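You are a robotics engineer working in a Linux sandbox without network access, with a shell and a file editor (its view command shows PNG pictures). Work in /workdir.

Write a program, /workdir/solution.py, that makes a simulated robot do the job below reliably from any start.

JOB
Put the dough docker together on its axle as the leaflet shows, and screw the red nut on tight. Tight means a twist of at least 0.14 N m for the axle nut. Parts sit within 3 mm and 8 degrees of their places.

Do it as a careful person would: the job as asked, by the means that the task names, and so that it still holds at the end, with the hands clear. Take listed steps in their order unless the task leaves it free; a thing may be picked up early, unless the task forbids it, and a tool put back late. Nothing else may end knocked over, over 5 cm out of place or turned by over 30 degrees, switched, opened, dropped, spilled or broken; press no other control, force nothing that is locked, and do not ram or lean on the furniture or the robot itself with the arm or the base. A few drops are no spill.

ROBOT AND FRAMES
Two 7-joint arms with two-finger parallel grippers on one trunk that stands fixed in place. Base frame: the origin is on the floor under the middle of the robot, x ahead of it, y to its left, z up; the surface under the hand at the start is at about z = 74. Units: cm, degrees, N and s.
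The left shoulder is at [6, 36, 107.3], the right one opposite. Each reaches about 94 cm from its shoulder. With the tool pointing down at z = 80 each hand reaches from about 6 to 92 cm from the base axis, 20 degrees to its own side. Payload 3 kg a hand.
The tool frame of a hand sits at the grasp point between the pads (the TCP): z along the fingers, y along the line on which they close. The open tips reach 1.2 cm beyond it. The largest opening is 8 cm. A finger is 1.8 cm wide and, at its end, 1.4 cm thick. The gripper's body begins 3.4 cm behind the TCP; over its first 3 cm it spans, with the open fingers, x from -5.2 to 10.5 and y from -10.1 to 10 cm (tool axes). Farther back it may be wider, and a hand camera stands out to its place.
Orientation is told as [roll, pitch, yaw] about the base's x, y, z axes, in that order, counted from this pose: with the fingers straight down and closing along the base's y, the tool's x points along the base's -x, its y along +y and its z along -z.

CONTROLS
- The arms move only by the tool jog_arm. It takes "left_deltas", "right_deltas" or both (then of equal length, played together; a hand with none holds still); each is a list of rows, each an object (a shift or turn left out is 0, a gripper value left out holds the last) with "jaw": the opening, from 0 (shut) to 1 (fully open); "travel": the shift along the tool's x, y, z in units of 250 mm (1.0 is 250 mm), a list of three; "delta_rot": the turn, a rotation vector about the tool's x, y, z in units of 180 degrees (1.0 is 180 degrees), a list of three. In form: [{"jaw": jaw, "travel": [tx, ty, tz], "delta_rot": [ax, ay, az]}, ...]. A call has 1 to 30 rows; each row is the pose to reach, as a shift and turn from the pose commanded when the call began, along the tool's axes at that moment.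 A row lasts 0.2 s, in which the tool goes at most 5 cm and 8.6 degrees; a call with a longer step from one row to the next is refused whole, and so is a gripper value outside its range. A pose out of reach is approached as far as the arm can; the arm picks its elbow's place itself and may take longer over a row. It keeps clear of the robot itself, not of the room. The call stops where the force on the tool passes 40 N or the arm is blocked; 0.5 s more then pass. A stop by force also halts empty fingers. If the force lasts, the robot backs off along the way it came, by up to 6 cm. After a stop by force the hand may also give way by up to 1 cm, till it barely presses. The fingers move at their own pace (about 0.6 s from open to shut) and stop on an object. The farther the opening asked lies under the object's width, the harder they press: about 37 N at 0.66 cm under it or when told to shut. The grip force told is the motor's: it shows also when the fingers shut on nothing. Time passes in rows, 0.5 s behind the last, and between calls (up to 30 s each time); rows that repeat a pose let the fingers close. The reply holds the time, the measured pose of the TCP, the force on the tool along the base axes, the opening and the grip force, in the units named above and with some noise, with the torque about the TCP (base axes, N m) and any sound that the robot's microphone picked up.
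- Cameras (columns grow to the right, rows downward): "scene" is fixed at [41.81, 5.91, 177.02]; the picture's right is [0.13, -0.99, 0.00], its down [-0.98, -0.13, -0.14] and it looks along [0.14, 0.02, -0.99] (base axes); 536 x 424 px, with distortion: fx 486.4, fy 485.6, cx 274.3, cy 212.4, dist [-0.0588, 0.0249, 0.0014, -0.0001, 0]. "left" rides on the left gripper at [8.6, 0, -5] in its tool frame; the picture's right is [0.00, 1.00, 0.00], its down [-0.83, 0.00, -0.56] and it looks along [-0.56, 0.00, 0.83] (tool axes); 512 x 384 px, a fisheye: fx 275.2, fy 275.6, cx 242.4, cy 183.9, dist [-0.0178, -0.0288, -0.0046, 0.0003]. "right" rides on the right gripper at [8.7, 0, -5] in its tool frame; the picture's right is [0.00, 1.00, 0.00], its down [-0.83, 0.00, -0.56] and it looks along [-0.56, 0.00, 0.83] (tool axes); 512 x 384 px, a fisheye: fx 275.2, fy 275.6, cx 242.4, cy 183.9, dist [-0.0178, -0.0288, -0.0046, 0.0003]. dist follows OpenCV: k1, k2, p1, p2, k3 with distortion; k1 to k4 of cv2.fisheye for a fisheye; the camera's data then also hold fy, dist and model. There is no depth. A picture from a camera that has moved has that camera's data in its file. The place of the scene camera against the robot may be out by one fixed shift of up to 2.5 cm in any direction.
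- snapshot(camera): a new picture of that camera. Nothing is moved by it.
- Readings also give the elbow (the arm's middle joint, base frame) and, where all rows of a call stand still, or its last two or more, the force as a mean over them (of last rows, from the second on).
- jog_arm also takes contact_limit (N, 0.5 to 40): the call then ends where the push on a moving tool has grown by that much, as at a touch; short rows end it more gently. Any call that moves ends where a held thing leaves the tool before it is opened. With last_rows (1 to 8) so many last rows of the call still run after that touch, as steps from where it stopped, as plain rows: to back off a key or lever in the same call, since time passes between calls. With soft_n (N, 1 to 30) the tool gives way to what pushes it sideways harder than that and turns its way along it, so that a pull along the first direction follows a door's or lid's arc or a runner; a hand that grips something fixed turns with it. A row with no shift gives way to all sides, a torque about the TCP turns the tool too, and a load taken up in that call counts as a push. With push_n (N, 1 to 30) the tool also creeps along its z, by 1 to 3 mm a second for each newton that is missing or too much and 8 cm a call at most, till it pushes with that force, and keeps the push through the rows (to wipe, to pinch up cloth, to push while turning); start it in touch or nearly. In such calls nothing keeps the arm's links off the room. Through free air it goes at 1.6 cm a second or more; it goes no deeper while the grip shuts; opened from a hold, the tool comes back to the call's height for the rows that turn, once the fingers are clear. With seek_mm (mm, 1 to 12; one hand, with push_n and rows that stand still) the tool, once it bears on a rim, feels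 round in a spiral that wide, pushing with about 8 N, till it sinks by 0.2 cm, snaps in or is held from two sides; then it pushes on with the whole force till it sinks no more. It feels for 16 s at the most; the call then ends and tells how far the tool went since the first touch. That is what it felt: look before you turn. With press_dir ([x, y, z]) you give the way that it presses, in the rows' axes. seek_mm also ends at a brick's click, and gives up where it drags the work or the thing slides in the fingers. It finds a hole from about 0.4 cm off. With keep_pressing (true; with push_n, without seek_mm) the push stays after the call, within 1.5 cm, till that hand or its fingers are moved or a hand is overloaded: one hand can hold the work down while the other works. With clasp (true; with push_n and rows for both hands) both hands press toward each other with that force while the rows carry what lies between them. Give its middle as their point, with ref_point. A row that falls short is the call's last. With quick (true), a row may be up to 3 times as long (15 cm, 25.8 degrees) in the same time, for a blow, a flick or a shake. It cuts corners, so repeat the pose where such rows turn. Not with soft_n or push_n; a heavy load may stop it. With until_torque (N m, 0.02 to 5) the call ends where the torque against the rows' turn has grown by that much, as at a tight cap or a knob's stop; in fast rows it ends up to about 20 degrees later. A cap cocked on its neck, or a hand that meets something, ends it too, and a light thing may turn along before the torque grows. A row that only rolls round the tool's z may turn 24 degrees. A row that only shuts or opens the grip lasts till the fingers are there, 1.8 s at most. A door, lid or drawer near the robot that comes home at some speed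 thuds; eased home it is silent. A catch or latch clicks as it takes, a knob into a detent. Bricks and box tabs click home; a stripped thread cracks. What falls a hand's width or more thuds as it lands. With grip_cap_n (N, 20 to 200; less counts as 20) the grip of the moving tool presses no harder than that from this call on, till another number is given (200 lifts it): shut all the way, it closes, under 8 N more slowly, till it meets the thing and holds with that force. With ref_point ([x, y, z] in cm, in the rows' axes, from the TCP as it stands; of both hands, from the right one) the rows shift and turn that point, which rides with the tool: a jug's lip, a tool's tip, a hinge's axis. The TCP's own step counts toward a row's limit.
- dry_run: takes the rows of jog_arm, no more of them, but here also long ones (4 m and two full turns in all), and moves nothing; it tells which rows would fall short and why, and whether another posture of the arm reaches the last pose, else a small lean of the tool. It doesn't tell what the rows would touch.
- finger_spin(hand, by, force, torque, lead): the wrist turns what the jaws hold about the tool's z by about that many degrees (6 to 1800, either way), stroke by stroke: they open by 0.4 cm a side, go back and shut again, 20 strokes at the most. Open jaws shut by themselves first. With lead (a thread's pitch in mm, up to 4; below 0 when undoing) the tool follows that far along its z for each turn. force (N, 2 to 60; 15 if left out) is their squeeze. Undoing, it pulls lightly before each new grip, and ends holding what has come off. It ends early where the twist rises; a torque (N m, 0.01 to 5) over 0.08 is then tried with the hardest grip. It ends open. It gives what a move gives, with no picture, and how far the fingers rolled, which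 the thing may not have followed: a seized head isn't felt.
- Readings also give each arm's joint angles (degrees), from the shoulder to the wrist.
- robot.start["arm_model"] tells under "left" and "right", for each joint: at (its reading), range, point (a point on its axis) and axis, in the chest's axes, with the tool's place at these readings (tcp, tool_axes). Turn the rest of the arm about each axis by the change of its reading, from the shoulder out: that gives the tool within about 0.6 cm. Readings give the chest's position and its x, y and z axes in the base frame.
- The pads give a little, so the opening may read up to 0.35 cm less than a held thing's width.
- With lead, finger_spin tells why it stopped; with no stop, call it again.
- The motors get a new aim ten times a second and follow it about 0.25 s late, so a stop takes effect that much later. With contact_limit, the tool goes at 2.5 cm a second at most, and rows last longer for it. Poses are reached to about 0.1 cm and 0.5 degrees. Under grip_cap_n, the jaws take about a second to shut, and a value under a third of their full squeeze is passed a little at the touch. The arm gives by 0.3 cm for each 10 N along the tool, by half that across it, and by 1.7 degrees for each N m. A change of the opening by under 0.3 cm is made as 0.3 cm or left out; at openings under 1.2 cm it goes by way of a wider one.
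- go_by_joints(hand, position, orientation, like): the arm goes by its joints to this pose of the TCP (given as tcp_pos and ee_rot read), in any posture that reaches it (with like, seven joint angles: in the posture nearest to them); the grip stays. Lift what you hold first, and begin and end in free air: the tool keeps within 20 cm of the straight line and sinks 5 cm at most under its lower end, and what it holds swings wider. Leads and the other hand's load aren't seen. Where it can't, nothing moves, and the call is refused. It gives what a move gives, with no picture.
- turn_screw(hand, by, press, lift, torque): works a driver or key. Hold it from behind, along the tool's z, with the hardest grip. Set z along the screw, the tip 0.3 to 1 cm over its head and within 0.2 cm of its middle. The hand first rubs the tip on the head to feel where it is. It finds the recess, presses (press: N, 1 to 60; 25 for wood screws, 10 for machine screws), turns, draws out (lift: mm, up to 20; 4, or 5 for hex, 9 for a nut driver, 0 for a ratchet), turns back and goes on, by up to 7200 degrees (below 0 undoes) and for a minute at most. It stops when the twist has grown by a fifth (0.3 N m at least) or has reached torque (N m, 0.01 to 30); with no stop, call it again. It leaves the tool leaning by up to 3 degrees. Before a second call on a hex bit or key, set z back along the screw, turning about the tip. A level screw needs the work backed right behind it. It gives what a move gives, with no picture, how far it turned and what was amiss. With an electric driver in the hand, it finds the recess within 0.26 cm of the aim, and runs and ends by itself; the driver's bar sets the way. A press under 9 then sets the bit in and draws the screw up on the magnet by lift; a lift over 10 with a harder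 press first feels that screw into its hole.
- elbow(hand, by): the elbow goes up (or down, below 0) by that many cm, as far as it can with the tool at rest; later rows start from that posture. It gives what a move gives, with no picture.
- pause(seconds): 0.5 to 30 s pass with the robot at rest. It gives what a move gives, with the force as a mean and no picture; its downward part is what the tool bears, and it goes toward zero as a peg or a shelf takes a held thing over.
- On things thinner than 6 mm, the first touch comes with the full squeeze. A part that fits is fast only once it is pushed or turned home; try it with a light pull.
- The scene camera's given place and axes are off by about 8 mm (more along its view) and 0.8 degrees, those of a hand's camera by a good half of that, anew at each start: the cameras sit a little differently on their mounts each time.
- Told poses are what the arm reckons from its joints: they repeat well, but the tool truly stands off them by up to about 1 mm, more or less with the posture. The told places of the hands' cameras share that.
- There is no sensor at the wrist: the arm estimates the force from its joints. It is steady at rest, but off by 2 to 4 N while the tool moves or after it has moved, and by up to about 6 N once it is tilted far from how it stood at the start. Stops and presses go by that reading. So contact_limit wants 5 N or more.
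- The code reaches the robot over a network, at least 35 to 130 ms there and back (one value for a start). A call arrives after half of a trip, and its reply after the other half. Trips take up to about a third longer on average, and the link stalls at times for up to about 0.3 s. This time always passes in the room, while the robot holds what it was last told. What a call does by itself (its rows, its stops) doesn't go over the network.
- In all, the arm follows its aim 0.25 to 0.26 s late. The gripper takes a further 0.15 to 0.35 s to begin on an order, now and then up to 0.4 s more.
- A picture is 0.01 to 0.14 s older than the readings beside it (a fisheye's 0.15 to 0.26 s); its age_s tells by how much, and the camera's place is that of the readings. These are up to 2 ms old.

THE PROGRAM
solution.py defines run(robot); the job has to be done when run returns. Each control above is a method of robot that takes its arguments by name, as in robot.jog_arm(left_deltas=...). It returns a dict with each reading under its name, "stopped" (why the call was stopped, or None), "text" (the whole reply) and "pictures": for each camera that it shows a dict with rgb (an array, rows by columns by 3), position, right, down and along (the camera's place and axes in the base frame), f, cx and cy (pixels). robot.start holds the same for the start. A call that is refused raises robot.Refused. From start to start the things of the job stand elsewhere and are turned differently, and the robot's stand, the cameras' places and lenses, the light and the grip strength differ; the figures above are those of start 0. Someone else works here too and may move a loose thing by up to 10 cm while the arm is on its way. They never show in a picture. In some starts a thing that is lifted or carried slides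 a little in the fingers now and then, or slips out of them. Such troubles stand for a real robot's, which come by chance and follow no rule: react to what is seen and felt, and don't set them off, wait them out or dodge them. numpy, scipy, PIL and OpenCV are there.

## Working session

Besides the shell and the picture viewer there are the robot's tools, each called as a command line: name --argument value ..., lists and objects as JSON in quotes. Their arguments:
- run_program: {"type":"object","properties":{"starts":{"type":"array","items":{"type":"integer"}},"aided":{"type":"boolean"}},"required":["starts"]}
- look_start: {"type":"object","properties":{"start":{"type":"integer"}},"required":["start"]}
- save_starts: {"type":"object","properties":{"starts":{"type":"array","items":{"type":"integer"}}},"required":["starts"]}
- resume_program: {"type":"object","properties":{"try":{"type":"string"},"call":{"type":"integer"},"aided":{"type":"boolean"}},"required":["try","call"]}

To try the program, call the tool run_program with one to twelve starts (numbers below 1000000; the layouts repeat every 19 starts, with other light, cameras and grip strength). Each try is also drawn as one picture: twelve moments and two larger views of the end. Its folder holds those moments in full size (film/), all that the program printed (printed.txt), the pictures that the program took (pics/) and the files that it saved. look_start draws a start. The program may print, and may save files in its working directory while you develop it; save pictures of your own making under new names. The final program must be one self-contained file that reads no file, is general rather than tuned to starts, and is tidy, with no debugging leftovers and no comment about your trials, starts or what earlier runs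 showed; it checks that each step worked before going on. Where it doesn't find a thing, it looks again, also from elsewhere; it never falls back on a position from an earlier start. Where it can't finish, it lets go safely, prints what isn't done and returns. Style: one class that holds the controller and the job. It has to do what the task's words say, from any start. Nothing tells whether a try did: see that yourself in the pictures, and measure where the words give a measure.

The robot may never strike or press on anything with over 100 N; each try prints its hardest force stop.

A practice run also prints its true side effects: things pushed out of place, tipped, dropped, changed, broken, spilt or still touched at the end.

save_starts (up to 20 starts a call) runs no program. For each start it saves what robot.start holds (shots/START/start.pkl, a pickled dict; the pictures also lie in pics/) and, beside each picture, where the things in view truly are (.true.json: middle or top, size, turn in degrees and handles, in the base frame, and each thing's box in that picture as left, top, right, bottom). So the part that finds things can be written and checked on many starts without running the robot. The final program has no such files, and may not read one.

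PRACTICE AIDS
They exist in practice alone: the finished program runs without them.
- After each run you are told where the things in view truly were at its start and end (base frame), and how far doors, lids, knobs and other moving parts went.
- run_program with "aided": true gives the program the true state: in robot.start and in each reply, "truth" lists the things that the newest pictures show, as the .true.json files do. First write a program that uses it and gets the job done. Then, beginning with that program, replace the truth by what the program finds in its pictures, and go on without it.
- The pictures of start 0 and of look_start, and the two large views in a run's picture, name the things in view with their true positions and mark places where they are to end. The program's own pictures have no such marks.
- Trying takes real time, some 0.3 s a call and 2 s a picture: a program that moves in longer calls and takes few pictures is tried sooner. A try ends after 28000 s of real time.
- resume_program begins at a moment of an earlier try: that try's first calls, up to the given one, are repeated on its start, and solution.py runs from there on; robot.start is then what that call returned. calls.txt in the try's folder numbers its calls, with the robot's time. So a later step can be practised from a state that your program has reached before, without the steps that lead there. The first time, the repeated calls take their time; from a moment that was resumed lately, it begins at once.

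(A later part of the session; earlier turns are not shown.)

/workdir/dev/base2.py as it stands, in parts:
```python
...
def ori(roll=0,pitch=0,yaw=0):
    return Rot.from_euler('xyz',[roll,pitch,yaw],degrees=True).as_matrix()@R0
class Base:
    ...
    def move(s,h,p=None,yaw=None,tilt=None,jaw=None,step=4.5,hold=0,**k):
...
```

run_program --starts '[0]'

```text
start 0: the program crashed; ended at 30 s after 15 calls; force stops 1, the hardest at 40 N; side effects: none; picture: runs/010_start0/film.png
truly, at the start (base frame, cm): end disc middle [69.5, 10.7, 74.4], turned -173.0 degrees; pin wheel middle [51.6, -20.1, 74.6], turned -120.0 degrees; wheel spacer middle [56.2, 12.1, 74.5], turned 8.0 degrees; pin wheel middle [49.7, 29.7, 74.6], turned -41.0 degrees; wheel spacer middle [57.5, 8.5, 74.5], turned 13.0 degrees; pin wheel middle [49.8, 11.3, 74.6], turned 67.0 degrees; wheel spacer middle [54.3, -7.0, 74.5], turned -157.0 degrees; pin wheel middle [61.1, 17.9, 74.6], turned 85.0 degrees; wheel spacer middle [74.3, -6.7, 74.5], turned -58.0 degrees; pin wheel middle [73.1, 2.0, 74.6], turned 48.0 degrees; end disc middle [72.9, 30.1, 74.4], turned -106.0 degrees; axle nut middle [53.2, -11.3, 74.9], turned -172.0 degrees; docker frame middle [63.3, -6.4, 82.8], turned -90.0 degrees; stone spring middle [55.3, -36.5, 74.8], turned -90.0 degrees; crank washer middle [62.3, -36.5, 74.2], turned -90.0 degrees; crank nut middle [70.3, -36.0, 74.9], turned -90.0 degrees
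truly, at the end (base frame, cm): end disc middle [69.5, 10.7, 74.4], turned -173.0 degrees; pin wheel middle [51.6, -20.1, 74.6], turned -120.0 degrees; wheel spacer middle [56.2, 12.1, 74.5], turned 8.0 degrees; pin wheel middle [49.7, 29.7, 74.6], turned -41.0 degrees; wheel spacer middle [57.5, 8.5, 74.5], turned 13.0 degrees; pin wheel middle [49.8, 11.3, 74.6], turned 67.0 degrees; wheel spacer middle [54.3, -7.0, 74.5], turned -157.0 degrees; pin wheel middle [61.1, 17.9, 74.6], turned 85.0 degrees; wheel spacer middle [74.3, -6.7, 74.5], turned -58.0 degrees; pin wheel middle [73.1, 2.0, 74.6], turned 48.0 degrees; end disc middle [72.9, 30.1, 74.4], turned -106.0 degrees; axle nut middle [53.2, -11.3, 74.9], turned -172.0 degrees; stone spring middle [55.3, -36.5, 74.8], turned -90.0 degrees; docker frame middle [63.3, -6.4, 82.8], turned -90.0 degrees; bed stone middle [55.3, -43.5, 74.8], turned -90.0 degrees; crank washer middle [62.3, -36.5, 74.2], turned -90.0 degrees
park 2.3 err [0.05 0.11 0.02] [38.05, -33.89, 105.02] [0.0, 0.0, 0.0] F [0.9, -0.7, 0.8] [0.07, 0.18, -0.13] w 8.0 0.1  
0 [40.08, 19.01, 75.21] [0.0, 0.1, 0.2] [-1.1, 0.1, 2.3] [-0.04, -0.31, 0.11] True [19.5, 21.2, 3.0, 155.5, -17.2, 3.6, 39.7]
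-15 [40.06, 18.98, 75.45] [0.0, -15.0, 0.1] [-1.0, 0.1, 0.6] [-0.01, -0.11, 0.1] True [-22.2, 28.6, 36.1, 148.1, -111.2, 20.0, 118.3]
-22 [39.98, 18.72, 80.92] [0.3, -22.5, -0.9] [-0.9, 0.8, 0.7] [-0.12, 0.03, 0.06] True [-44.6, 22.3, 60.5, 154.8, -112.2, 25.0, 118.6]
-30 [39.92, 18.56, 81.04] [0.6, -22.5, -1.5] [-1.3, 0.7, 0.3] [-0.04, -0.11, -0.12] True [-45.1, 22.2, 61.4, 154.9, -111.6, 25.3, 117.9]
Traceback (most recent call last):
  File "solution.py", line 42, in run
    b.move(h,[x,19,84],0,t,jaw=.3,hold=2)
    ~~~~~~^^^^^^^^^^^^^^^^^^^^^^^^^^^^^^^
  File "solution.py", line 25, in move
    r=s.call('jog_arm',**{h+'_deltas':rows[:30]},**k); s.ang[h]=a
  File "solution.py", line 14, in call
    r=getattr(s.robot,name)(**k)
Refused: row 1 steps farther than a row can; nothing moved
```

```bash
cd /workdir && ls -la . dev tmp runs && cat dev/base2.py && cat dev/vis0.py
```

```text
.:
total 36
drwxr-xr-x  8 agent agent 4096 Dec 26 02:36 .
drwxr-xr-x 22 root  root  4096 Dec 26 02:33 ..
drwxr-xr-x  2 agent agent 4096 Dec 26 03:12 dev
drwxr-xr-x  2 agent agent 4096 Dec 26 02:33 pics
drwxr-xr-x 11 agent agent 4096 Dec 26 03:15 runs
drwxr-xr-x 21 agent agent 4096 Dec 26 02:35 shots
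-rw-r--r--  1 agent agent 3133 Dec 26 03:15 solution.py
drwxr-xr-x  3 agent agent 4096 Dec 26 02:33 start0
drwxr-xr-x  2 agent agent 4096 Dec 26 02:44 tmp

dev:
total 44
drwxr-xr-x 2 agent agent 4096 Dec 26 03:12 .
drwxr-xr-x 8 agent agent 4096 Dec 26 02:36 ..
-rw-r--r-- 1 agent agent 1728 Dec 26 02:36 base.py
-rw-r--r-- 1 agent agent 2152 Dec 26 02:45 base2.py
-rw-r--r-- 1 agent agent 1476 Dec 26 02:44 t1.py
-rw-r--r-- 1 agent agent 2141 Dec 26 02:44 t2.py
-rw-r--r-- 1 agent agent 1002 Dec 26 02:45 t3.py
-rw-r--r-- 1 agent agent 1859 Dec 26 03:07 t4.py
-rw-r--r-- 1 agent agent 1111 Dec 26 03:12 t5.py
-rw-r--r-- 1 agent agent 4490 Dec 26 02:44 vis0.py

runs:
total 44
drwxr-xr-x 11 agent agent 4096 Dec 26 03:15 .
drwxr-xr-x  8 agent agent 4096 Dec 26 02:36 ..
drwxr-xr-x  3 agent agent 4096 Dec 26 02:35 002_start1
drwxr-xr-x  4 agent agent 4096 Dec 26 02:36 003_start0
drwxr-xr-x  4 agent agent 4096 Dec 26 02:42 004_start0
drwxr-xr-x  4 agent agent 4096 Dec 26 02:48 005_start0
drwxr-xr-x  4 agent agent 4096 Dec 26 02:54 006_start0
drwxr-xr-x  4 agent agent 4096 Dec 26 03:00 007_start0
drwxr-xr-x  4 agent agent 4096 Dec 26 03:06 008_start0
drwxr-xr-x  4 agent agent 4096 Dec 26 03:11 009_start0
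drwxr-xr-x  4 agent agent 4096 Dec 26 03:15 010_start0

tmp:
total 4600
drwxr-xr-x 2 agent agent    4096 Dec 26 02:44 .
drwxr-xr-x 8 agent agent    4096 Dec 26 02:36 ..
-rw-r--r-- 1 agent agent     943 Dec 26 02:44 M0.pkl
-rw-r--r-- 1 agent agent 2616743 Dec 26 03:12 a.png
-rw-r--r-- 1 agent agent 2076309 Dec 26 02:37 b.png
-rw-r--r-- 1 agent agent     663 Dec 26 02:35 mont.py
import numpy as np, cv2, pickle
from scipy.spatial.transform import Rotation as Rot
R0=np.diag([-1.,1,-1])
def ori(roll=0,pitch=0,yaw=0):
    return Rot.from_euler('xyz',[roll,pitch,yaw],degrees=True).as_matrix()@R0
class Base:
    def __init__(s,robot):
        s.robot=robot; s.last=robot.start; s.log=[]; s.aim={}; s.ang={}
        for h in ('left','right'): s.sync(h); s.ang[h]=np.array([s.last[h+'_ee_rot'][2],s.last[h+'_ee_rot'][1]])
    def pose(s,h):
        return np.array(s.last[h+'_tcp_pos'],float),ori(*s.last[h+'_ee_rot'])
    def sync(s,h): s.aim[h]=s.pose(h)
    def call(s,name,**k):
        r=getattr(s.robot,name)(**k)
        if 'left_tcp_pos' in r: s.last=r
        return r
    def move(s,h,p=None,yaw=None,tilt=None,jaw=None,step=4.5,hold=0,**k):
        p0,Ra=s.aim[h]; p=p0 if p is None else np.array(p,float); a0=s.ang[h]; a=np.array([a0[0] if yaw is None else yaw,a0[1] if tilt is None else tilt],float)
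        n=int(max(1,np.ceil(np.linalg.norm(p-p0)/step),np.ceil(np.linalg.norm(a-a0)/8)))
        rows=[]
        for i in list(range(1,n+1))+[n]*hold:
            q=p0+(p-p0)*i/n; b=a0+(a-a0)*i/n; Q=ori(0,b[1],b[0])
            rows.append({'travel':list(map(float,Ra.T@(q-p0)/25)),'delta_rot':list(map(float,Rot.from_matrix(Ra.T@Q).as_rotvec()/np.pi))})
            if jaw is not None: rows[-1]['jaw']=jaw
        r=s.call('jog_arm',**{h+'_deltas':rows[:30]},**k); s.ang[h]=a
        if r['stopped'] or 'push_n' in k: s.sync(h)
        else: s.aim[h]=(p,Q)
        return r
    def show(s,h,tag):
        r=s.last; print(tag,r['time'],'err',(s.pose(h)[0]-s.aim[h][0]).round(2),r[h+'_tcp_pos'],r[h+'_ee_rot'],'F',r[h+'_force'],r[h+'_wrist_torque'],'w',r[h+'_grip_width'],r[h+'_grip_force'],r['stopped'] or '',[k+': '+str(v) for k,v in r.items() if not k.startswith(('left','right','chest','time','text','stopped','pictures','arm_model','truth'))] or '')
    def snap(s,cam,tag=''):
        r=s.robot.snapshot(camera=cam)
        pic=r['pictures'][cam]
        s.log.append((tag,cam,pic,{k:v for k,v in s.last.items() if k!='pictures'}))
        return pic
    def save(s):
        pickle.dump(s.log,open('log.pkl','wb'))
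import numpy as np, cv2, pickle, json
from types import SimpleNamespace as NS
from scipy.spatial.transform import Rotation as Rot
from scipy.optimize import least_squares
from scipy import ndimage
UP=np.array([0,0,1.])
def make_view(pic,mount=np.zeros(6)):
    v=NS(pic=pic,rgb=cv2.GaussianBlur(pic['rgb'].astype(np.float32),(0,0),0.6))
    return remount(v,mount)
def remount(v,mount):
    pic=v.pic
    A=np.column_stack([pic['right'],pic['down'],pic['along']])
    return NS(pic=pic,rgb=v.rgb,eye=pic['position']+A@mount[:3],axes=A@Rot.from_rotvec(mount[3:]).as_matrix())
def project(v,pts):
    pic=v.pic
    q=(np.asarray(pts,float)-v.eye)@v.axes
    r=np.hypot(q[...,0],q[...,1])+1e-9
    th=np.arctan2(r,q[...,2]); k=pic['dist']; t2=np.minimum(th,1.3)**2
    s=th*(1+t2*(k[0]+t2*(k[1]+t2*(k[2]+t2*k[3]))))/r
    return np.stack([pic['cx']+pic['f']*s*q[...,0],pic['cy']+pic['fy']*s*q[...,1]],-1)
def rays(v,px):
    pic=v.pic; px=np.asarray(px,float)
    x=(px[...,0]-pic['cx'])/pic['f']; y=(px[...,1]-pic['cy'])/pic['fy']; d=np.hypot(x,y)+1e-9; th=d.copy(); k=pic['dist']
    for _ in range(8):
        t2=th**2; th=d/(1+t2*(k[0]+t2*(k[1]+t2*(k[2]+t2*k[3]))))
    return np.stack([x/d*np.sin(th),y/d*np.sin(th),np.cos(th)],-1)@v.axes.T
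def onplane(v,px,z):
    r=rays(v,px); return v.eye+r*((z-v.eye[2])/r[...,2])[...,None]
def sample(img,px):
    return ndimage.map_coordinates(img,[px[...,1],px[...,0]],order=1,mode='nearest')
CH={'wheel':[.33,.33,.33],'disc':[-.33,-.33,-.33],'spacer':[-1,1,0],'nut':[1,-1,0]}
# radius, height, arc, polarity
RIMS={'wheel':[(1.47,1.18,'all',1),(0.46,1.17,'all',-1)],
 'disc':[(1.63,0.78,'far',1),(1.63,0.02,'near',1),(1.62,.78,'near',-1),(0.46,0.77,'all',1)],
 'spacer':[(0.88,0.98,'all',1),(0.88,0.02,'near',1),(0.46,0.97,'all',-1)],
 'nut':[(1.31,1.68,'all',1),(1.32,0.6,'near',1)]}
HEIGHT={'wheel':1.2,'disc':.8,'spacer':1.,'nut':1.7}
def outline(kind,foot,eye,rims=None):
    to=np.arctan2(*(eye-foot)[1::-1]); P=[];N=[];S=[];I=[]
    for i,(r,h,arc,pol) in enumerate(rims or RIMS[kind]):
        n=int(16+r*22); a=(np.arange(n)+.5)*2*np.pi/n
        a=a[{'all':a>-1,'near':np.cos(a)>0.25,'far':np.cos(a)<0}[arc]]+to
        d=np.stack([np.cos(a),np.sin(a),0*a],-1)
        P.append(r*d+h*UP);N.append(d);S.append(np.full(len(a),pol));I.append(np.full(len(a),i))
    return np.concatenate(P),np.concatenate(N),np.concatenate(S),np.concatenate(I)
def normals(v,P,N):
    px=project(v,P); t=project(v,P+0.01*np.cross(UP,N))-px; o=project(v,P+0.01*N)-px
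    n=np.stack([t[:,1],-t[:,0]],-1); n/=np.linalg.norm(n,axis=1,keepdims=True)
    return px,n*np.sign((n*o).sum(1))[:,None]
def edges(img,px,n,reach):
    s=np.arange(-reach,reach+.01,.25)
    g=sample(img,px[:,None]+(s[:,None]-.7)*n[:,None])-sample(img,px[:,None]+(s[:,None]+.7)*n[:,None])
    g=ndimage.gaussian_filter1d(g,1.5,axis=1,mode='nearest')
    i=g.argmax(1); ok=(i>0)&(i<len(s)-1); i=np.clip(i,1,len(s)-2); k=np.arange(len(i))
    a,b,c=g[k,i-1],g[k,i],g[k,i+1]
    off=s[i]+.125*(a-c)/np.minimum(a-2*b+c,-1e-6)
    return px+np.clip(off,-reach,reach)[:,None]*n,np.where(ok,np.maximum(b,0),0)
def fit(v,kind,foot,search=1.0,rims=None):
    img=v.rgb@np.float32(CH[kind]); foot=np.array(foot,float)
    P,N,S,I=outline(kind,foot,v.eye,rims)
    px,n=normals(v,P+foot,N); n=n*S[:,None]
    if search:
        step=np.linalg.norm(v.eye-foot)/v.pic['f']*0.8
        g=np.arange(-search,search+1e-6,step); D=np.stack(np.meshgrid(g,g,[0.]),-1).reshape(-1,3)
        q=project(v,P+foot+D[:,None]); e=sample(img,q-n)-sample(img,q+n)
        sc=(np.sign(e)*np.sqrt(np.abs(e))).mean(1); foot=foot+D[sc.argmax()]
    for reach in (2,1.5):
        px,n=normals(v,P+foot,N); n=n*S[:,None]
        hit,w=edges(img,px,n,reach); w=np.clip(w/8,0,1)
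        res=lambda x:w*((project(v,P+foot+[x[0],x[1],0])-hit)*n).sum(1)
        r=least_squares(res,[0,0],loss='soft_l1',f_scale=.3); foot=foot+[*r.x,0]
    q=np.mean((w>.5)&(np.abs(r.fun)<.7))
    return foot,q,(hit,w,n,P,N,S,I)
KIND={'pin wheel':'wheel','end disc':'disc','wheel spacer':'spacer','axle nut':'nut'}
def truth(s):
    T={}
    for c in ['scene','left','right']:
        for t in json.load(open(f'/workdir/shots/{s%19}/pics/000_{c}.true.json'))['things']:
            if t['name'] in KIND: T[tuple(t['centre'])]=(KIND[t['name']],np.array([*t['centre'][:2],74.]),t['yaw'])
    return list(T.values())
def clear(px):
    return (px[...,0]>25)&(px[...,0]<480)&(px[...,1]>20)&(px[...,1]<235)&(np.hypot(px[...,0]-242,px[...,1]-184)<240)
```

```bash
cd /workdir && cat dev/t1.py && cat dev/t5.py && cat tmp/mont.py && cat shots/0/pics/000_left.true.json | head -c 3000
```

```text
from vis0 import *
import time
L=pickle.load(open('../runs/004_start0/log.pkl','rb')); T=truth(0)
M={}
for h in ('left','right'):
    V=[make_view(p) for t,c,p,r in L if c==h]
    mount=np.zeros(6); pos=np.array([t[1] for t in T])
    for it in range(3):
        obs=[]; t0=time.time()
        for i,v0 in enumerate(V):
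            v=remount(v0,mount)
            for j,(k,_,_) in enumerate(T):
                if not clear(project(v,pos[j])) or np.linalg.norm(pos[j]-v.eye)>40: continue
                f,q,_=fit(v,k,pos[j],1.0 if it==0 else .3)
                if q>.6: obs.append((i,j,project(v,f+UP*HEIGHT[k]*.8),q))
        def res(x):
            vs=[remount(v,x[:6]) for v in V]; P=x[6:].reshape(-1,2)
            return np.concatenate([project(vs[i],[*P[j],74+HEIGHT[T[j][0]]*.8])-px for i,j,px,q in obs]+[x[:3]/.5*.3,x[3:6]/.01*.3,(P-pos[:,:2]).ravel()*.01])
        r=least_squares(res,np.r_[mount,pos[:,:2].ravel()],loss='soft_l1',f_scale=.4)
        mount=r.x[:6]; pos[:,:2]=r.x[6:].reshape(-1,2); e=r.fun[:2*len(obs)].reshape(-1,2)
        print(h,len(obs),'mount',mount[:3].round(3),np.degrees(mount[3:]).round(2),'med px',np.median(np.linalg.norm(e,axis=1)).round(2),round(time.time()-t0,1))
    print((pos-[t[1] for t in T])[:,:2].round(2).T)
    for i in range(len(V)):
        m=np.array([o[0]==i for o in obs]); print(i,m.sum(),e[m].mean(0).round(2),e[m].std(0).round(2),end=' | ')
    print()
    M[h]=(mount,pos)
pickle.dump(M,open('../tmp/M0.pkl','wb'))
from vis0 import *
import sys; sys.path.insert(0,'../tmp')
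from mont import montage
def top(pic,res=4):
    y,x=np.meshgrid(np.arange(70,-70,-1/res),np.arange(120,15,-1/res)); P=np.stack([x,y,74+0*x],-1)
    if pic['model']=='fisheye': px=project(make_view(pic),P)
    else:
        q=(P-pic['position'])@np.column_stack([pic['right'],pic['down'],pic['along']]); u=q[...,0]/q[...,2]; w=q[...,1]/q[...,2]; r2=np.minimum(u*u+w*w,1); s=1+pic['dist'][0]*r2+pic['dist'][1]*r2*r2
        px=np.stack([pic['cx']+pic['f']*u*s,pic['cy']+pic['fy']*w*s],-1)
    px=px.astype('float32'); im=cv2.remap(pic['rgb'][...,::-1].copy(),px[...,0],px[...,1],cv2.INTER_LINEAR)
    for a in range(0,im.shape[1],10*res):
        for b in range(0,im.shape[0],10*res): cv2.circle(im,(a,b),1,(0,255,255),-1)
    return im
ims=[];lab=[]
for s,c in [(0,'left'),(0,'right'),(1,'scene'),(5,'scene'),(5,'left'),(5,'right'),(7,'left'),(10,'left'),(15,'left'),(2,'right'),(14,'right'),(17,'left')]:
    ims.append(top(pickle.load(open(f'../shots/{s}/start.pkl','rb'))['pictures'][c])); lab.append(f'{s} {c}')
montage(ims,3,1,'../tmp/a.png',lab)
import cv2,numpy as np,sys
def montage(files,cols,scale,out,labels=None):
    ims=[]
    for i,f in enumerate(files):
        im=cv2.imread(f) if isinstance(f,str) else f
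        im=cv2.resize(im,None,fx=scale,fy=scale,interpolation=cv2.INTER_CUBIC if scale>1 else cv2.INTER_AREA)
        if labels: cv2.putText(im,str(labels[i]),(4,16),0,0.55,(0,255,255),1)
        ims.append(im)
    h=max(i.shape[0] for i in ims);w=max(i.shape[1] for i in ims)
    rows=(len(ims)+cols-1)//cols
    M=np.zeros((rows*h,cols*w,3),np.uint8)
    for i,im in enumerate(ims):
        M[(i//cols)*h:(i//cols)*h+im.shape[0],(i%cols)*w:(i%cols)*w+im.shape[1]]=im
    cv2.imwrite(out,M)
{"time_s": 0.0, "things": [{"name": "end disc", "centre": [69.5, 10.7, 74.4], "size": [3.3, 3.3, 0.8], "yaw": -173.0, "tilt": 0, "foot_top_z": [74.0, 74.8], "box": [112, 161, 131, 180]}, {"name": "pin wheel", "centre": [51.6, -20.1, 74.6], "size": [5.0, 5.0, 1.2], "yaw": -120.0, "tilt": 0, "foot_top_z": [74.0, 75.2], "box": [-16, 86, 3, 117]}, {"name": "wheel spacer", "centre": [56.2, 12.1, 74.5], "size": [1.8, 1.8, 1.0], "yaw": 8.0, "tilt": 0, "foot_top_z": [74.0, 75.0], "box": [106, 90, 120, 105]}, {"name": "pin wheel", "centre": [49.7, 29.7, 74.6], "size": [5.0, 5.0, 1.2], "yaw": -41.0, "tilt": 0, "foot_top_z": [74.0, 75.2], "box": [206, 28, 244, 63]}, {"name": "wheel spacer", "centre": [57.5, 8.5, 74.5], "size": [1.8, 1.8, 1.0], "yaw": 13.0, "tilt": 0, "foot_top_z": [74.0, 75.0], "box": [89, 100, 102, 115]}, {"name": "pin wheel", "centre": [49.8, 11.3, 74.6], "size": [5.0, 5.0, 1.2], "yaw": 67.0, "tilt": 0, "foot_top_z": [74.0, 75.2], "box": [87, 40, 122, 78]}, {"name": "wheel spacer", "centre": [54.3, -7.0, 74.5], "size": [1.8, 1.8, 1.0], "yaw": -157.0, "tilt": 0, "foot_top_z": [74.0, 75.0], "box": [24, 96, 35, 110]}, {"name": "pin wheel", "centre": [61.1, 17.9, 74.6], "size": [5.0, 5.0, 1.2], "yaw": 85.0, "tilt": 0, "foot_top_z": [74.0, 75.2], "box": [135, 108, 167, 140]}, {"name":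 "wheel spacer", "centre": [74.3, -6.7, 74.5], "size": [1.8, 1.8, 1.0], "yaw": -58.0, "tilt": 0, "foot_top_z": [74.0, 75.0], "box": [53, 187, 62, 198]}, {"name": "pin wheel", "centre": [73.1, 2.0, 74.6], "size": [5.0, 5.0, 1.2], "yaw": 48.0, "tilt": 0, "foot_top_z": [74.0, 75.2], "box": [76, 177, 98, 199]}, {"name": "end disc", "centre": [72.9, 30.1, 74.4], "size": [3.3, 3.3, 0.8], "yaw": -106.0, "tilt": 0, "foot_top_z": [74.0, 74.8], "box": [222, 177, 242, 196]}, {"name": "axle nut", "centre": [53.2, -11.3, 74.9], "size": [2.7, 2.7, 1.7], "yaw": -172.0, "tilt": 0, "foot_top_z": [74.0, 75.7], "box": [7, 93, 21, 112]}, {"name": "docker frame", "centre": [63.3, -6.4, 82.8], "size": [17.3, 2.6, 13.2], "yaw": -90.0, "tilt": 0, "foot_top_z": [76.2, 89.4], "box": [-7, 141, 72, 192]}, {"name": "stone spring", "centre": [55.3, -36.5, 74.8], "size": [1.3, 1.3, 1.6], "yaw": -90.0, "tilt": 0, "foot_top_z": [74.0, 75.6], "box": [-34, 125, -28, 133]}, {"name": "crank washer", "centre": [62.3, -36.5, 74.2], "size": [2.1, 2.1, 0.5], "yaw": -90.0, "tilt": 0, "foot_top_z": [74.0, 74.5], "box": [-27, 147, -21, 157]}, {"name": "crank nut", "centre": [70.3, -36.0, 74.9], "size": [2.7, 2.7, 1.7], "yaw": -90.0, "tilt": 0, "foot_top_z": [74.0, 75.7], "box": [-20, 174, -13, 186]}]}
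```

View /workdir/tmp/a.png

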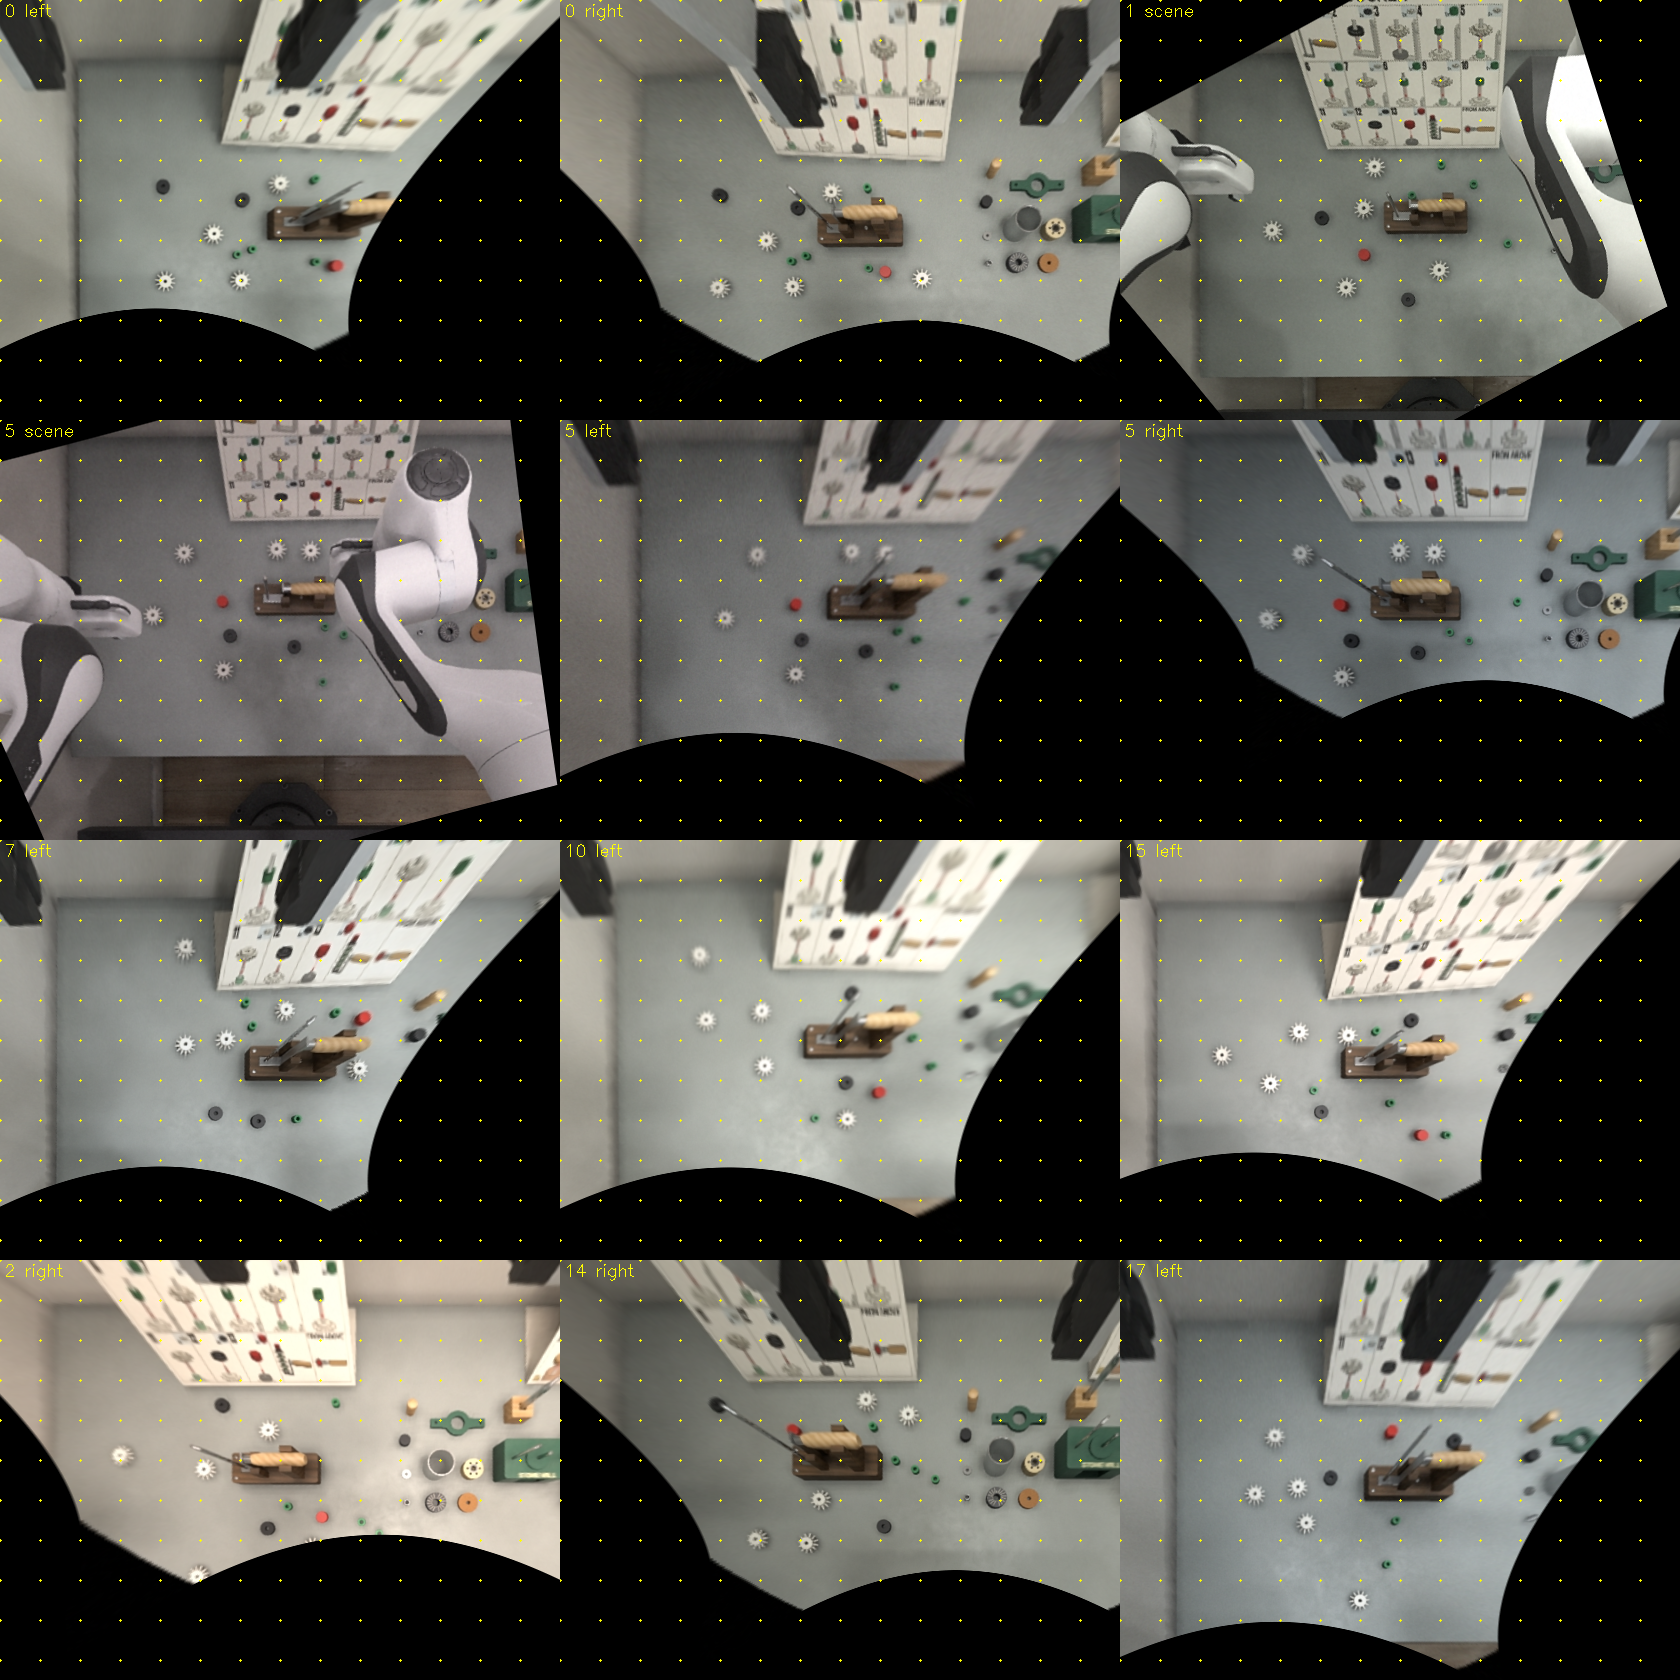

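View /workdir/start0/pics/000_scene.png

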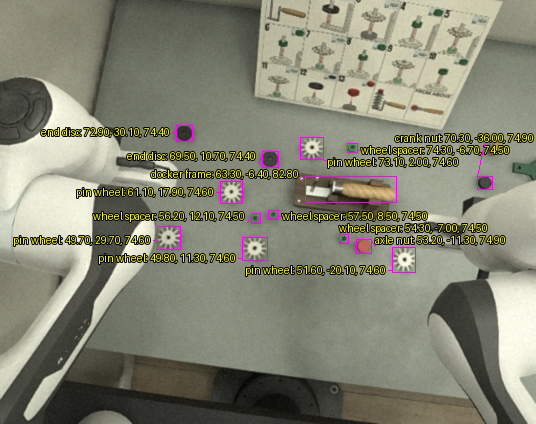

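```bash
cd /workdir && ls runs/003_start0 runs/003_start0/pics runs/004_start0 runs/005_start0 && cat runs/005_start0/calls.txt | head -40 && python3 -c "
import pickle
s=pickle.load(open('shots/0/start.pkl','rb'))
for k,v in s.items():
    if k not in('pictures',): print(k, v)
"
```

```text
runs/003_start0:
calls.txt
film
film.png
log.pkl
pics
printed.txt
solution.py

runs/003_start0/pics:
000_left.json
000_left.png
000_right.json
000_right.png
000_scene.json
000_scene.png
002_right.json
002_right.png
003_right.json
003_right.png
005_right.json
005_right.png
008_right.json
008_right.png
010_right.json
010_right.png
012_right.json
012_right.png
014_right.json
014_right.png
019_right.json
019_right.png
021_right.json
021_right.png
026_left.json
026_left.png
030_left.json
030_left.png
033_left.json
033_left.png
036_left.json
036_left.png

runs/004_start0:
calls.txt
film
film.png
log.pkl
pics
printed.txt
solution.py

runs/005_start0:
calls.txt
film
film.png
log.pkl
pics
printed.txt
solution.py
1 1.8 s jog_arm
2 4.0 s jog_arm
3 5.2 s pause
4 6.3 s pause
5 7.4 s pause
6 8.6 s jog_arm
7 8.7 s snapshot
8 10.4 s jog_arm
9 10.5 s snapshot
10 12.1 s jog_arm
11 13.6 s jog_arm
12 13.7 s snapshot
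13 15.4 s jog_arm
14 16.6 s jog_arm
15 17.6 s jog_arm
16 17.7 s snapshot
17 20.2 s jog_arm
18 20.4 s snapshot
19 21.4 s jog_arm
20 22.4 s jog_arm
21 22.6 s snapshot
22 24.8 s jog_arm
23 24.9 s snapshot
24 26.6 s jog_arm
25 26.7 s snapshot
26 28.3 s jog_arm
27 30.1 s jog_arm
28 30.2 s snapshot
29 31.8 s jog_arm
30 34.0 s jog_arm
31 35.1 s jog_arm
32 35.2 s snapshot
33 37.7 s jog_arm
34 37.8 s snapshot
35 39.0 s jog_arm
36 40.1 s jog_arm
37 40.2 s snapshot
38 41.8 s jog_arm
39 41.9 s snapshot
40 43.7 s jog_arm
stopped None
text time: 0.0
left_tcp_pos: [54.96, 31.38, 108.19]
left_ee_rot: [0.0, 0.0, 0.0]
left_force: [0.0, 0.0, 0.0]
left_wrist_torque: [0.0, 0.0, 0.0]
left_grip_width: 8.0
left_grip_force: 0.0
left_joint angles: [1.5, -10.0, 3.7, 128.3, 0.7, 61.7, 4.9]
left_elbow: [8.61, 35.4, 139.79]
right_tcp_pos: [51.99, -18.93, 108.39]
right_ee_rot: [0.1, 0.0, 0.0]
right_force: [0.0, 0.0, 0.0]
right_wrist_torque: [0.0, 0.0, 0.0]
right_grip_width: 8.0
right_grip_force: 0.2
right_joint angles: [14.8, -10.4, 5.3, 128.3, 1.1, 62.0, 19.5]
right_elbow: [8.09, -34.61, 139.9]
chest position: [-0.01, 0.0, 107.32]
chest axes: [[1.0, 0.0, 0.0], [0.0, 1.0, 0.0], [0.0, 0.0, 1.0]]
time 0.0
left_tcp_pos [54.96, 31.38, 108.19]
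left_ee_rot [0.0, 0.0, 0.0]
left_force [0.0, 0.0, 0.0]
left_wrist_torque [0.0, 0.0, 0.0]
left_grip_width 8.0
left_grip_force 0.0
left_joint angles [1.5, -10.0, 3.7, 128.3, 0.7, 61.7, 4.9]
left_elbow [8.61, 35.4, 139.79]
right_tcp_pos [51.99, -18.93, 108.39]
right_ee_rot [0.1, 0.0, 0.0]
right_force [0.0, 0.0, 0.0]
right_wrist_torque [0.0, 0.0, 0.0]
right_grip_width 8.0
right_grip_force 0.2
right_joint angles [14.8, -10.4, 5.3, 128.3, 1.1, 62.0, 19.5]
right_elbow [8.09, -34.61, 139.9]
chest position [-0.01, 0.0, 107.32]
chest axes [[1.0, 0.0, 0.0], [0.0, 1.0, 0.0], [0.0, 0.0, 1.0]]
arm_model {'left': {'at': [1.5, -9.98, 3.73, 128.27, 0.73, 61.71, 4.86], 'range': [[-164.0, 164.0], [-99.0, 99.0], [-164.0, 164.0], [6.0, 174.0], [-164.0, 164.0], [-33.0, 179.0], [-209.0, 119.0]], 'point': [[6.0, 36.0, 0.0], [6.0, 36.0, 0.0], [0.52, 36.14, 31.12], [8.62, 35.39, 32.55], [46.19, 32.12, 21.6], [46.19, 32.12, 21.6], [54.96, 31.38, 10.9]], 'axis': [[0.0, 0.0, -1.0], [0.0261, 0.9997, 0.0], [0.1733, -0.0045, -0.9849], [0.0901, 0.9959, 0.0113], [-0.8773, 0.074, 0.4742], [0.0841, 0.9965, 0.0], [0.0003, 0.0, 1.0]], 'slides': [False, False, False, False, False, False, False], 'tcp': [54.96, 31.38, 0.9], 'tool_axes': [[-1.0, -0.0006, 0.0003], [-0.0006, 1.0, 0.0], [-0.0003, 0.0, -1.0]]}, 'right': {'at': [14.77, -10.36, 5.34, 128.34, 1.14, 61.96, 19.51], 'range': [[-164.0, 164.0], [-99.0, 99.0], [-164.0, 164.0], [6.0, 174.0], [-164.0, 164.0], [-33.0, 179.0], [-209.0, 119.0]], 'point': [[6.0, -36.0, 0.0], [6.0, -36.0, 0.0], [0.51, -37.45, 31.09], [8.12, -34.65, 32.56], [43.68, -21.88, 21.81], [43.68, -21.88, 21.81], [51.97, -18.93, 11.11]], 'axis': [[0.0, 0.0, 1.0], [-0.2549, 0.967, 0.0], [-0.1739, -0.0458, 0.9837], [-0.3424, 0.9394, -0.0167], [0.8321, 0.2949, -0.4698], [-0.3336, 0.9427, 0.0008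], [0.0002, 0.0009, -1.0]], 'slides': [False, False, False, False, False, False, False], 'tcp': [51.98, -18.93, 1.11], 'tool_axes': [[-1.0, 0.0004, -0.0002], [0.0004, 1.0, 0.0009], [0.0002, 0.0009, -1.0]]}}
```

```bash
cd /workdir && cat dev/base2.py > solution.py && cat >> solution.py <<'EOF'
def run(robot):
    b=Base(robot); h='left'; A=np.array([63.3,1.0])
    b.move('right',(38,-34,106))
    def probe(yaw,x,y,zmin=77.2):
        R=ori(0,0,yaw); xy=A-(R@[x,y,0])[:2]
        b.move(h,(*xy,92.0),yaw=yaw,hold=2)
        b.move(h,(*xy,87.5),hold=3)
        r=b.move(h,(*xy,zmin),step=1.0,contact_limit=5.5)
        p=r[h+'_tcp_pos']
        print('yaw',yaw,'x',x,'y',y,'behind %.2f'%(89.4-p[2]),'hit' if r['stopped'] else 'free',r[h+'_force'],np.round(np.array(p[:2])-xy,2))
        b.move(h,(*xy,92.0))
    b.move(h,(60,15,100),yaw=-90,jaw=0.5)
    for x,y in [(-2.6,0),(-3.2,0),(-3.8,0),(-4.4,0),(-5,0),(-5.6,0),(-6.2,0),(-2.6,4),(-3.2,4),(-3.8,4),(-4.6,4),(-2.6,-4),(-3.2,-4),(-3.8,-4),(-4.6,-4),(-2.4,8),(-3.0,8),(-3.6,8),(-2.4,-8),(-3.0,-8),(-3.6,-8)]:
        probe(-90,x,y)
    b.move(h,(60,15,100),yaw=80)
    for x,y in [(3,0),(4.5,0),(6,0),(7.5,0),(9,0),(10.3,0),(11.2,0),(12,0),(13,0),(8.6,2),(8.6,3),(8.6,-2),(8.6,-3),(5,2),(5,3),(5,4),(5,-2),(5,-3),(5,-4)]:
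        probe(80,x,y,79 if x>7 else 80.8)
    b.move(h,(60,15,100),yaw=0)
    for x,y in [(0,-6),(0,-9),(0,-10),(0,-10.6),(0,-11.2)]:
        probe(0,x,y)
    b.move(h,(60,15,100),yaw=-180)
    for x,y in [(0,6),(0,9),(0,10),(0,10.6),(0,11.2)]:
        probe(-180,x,y)
    b.move(h,(60,15,100),yaw=0)
EOF
```

```text
(no output)
```

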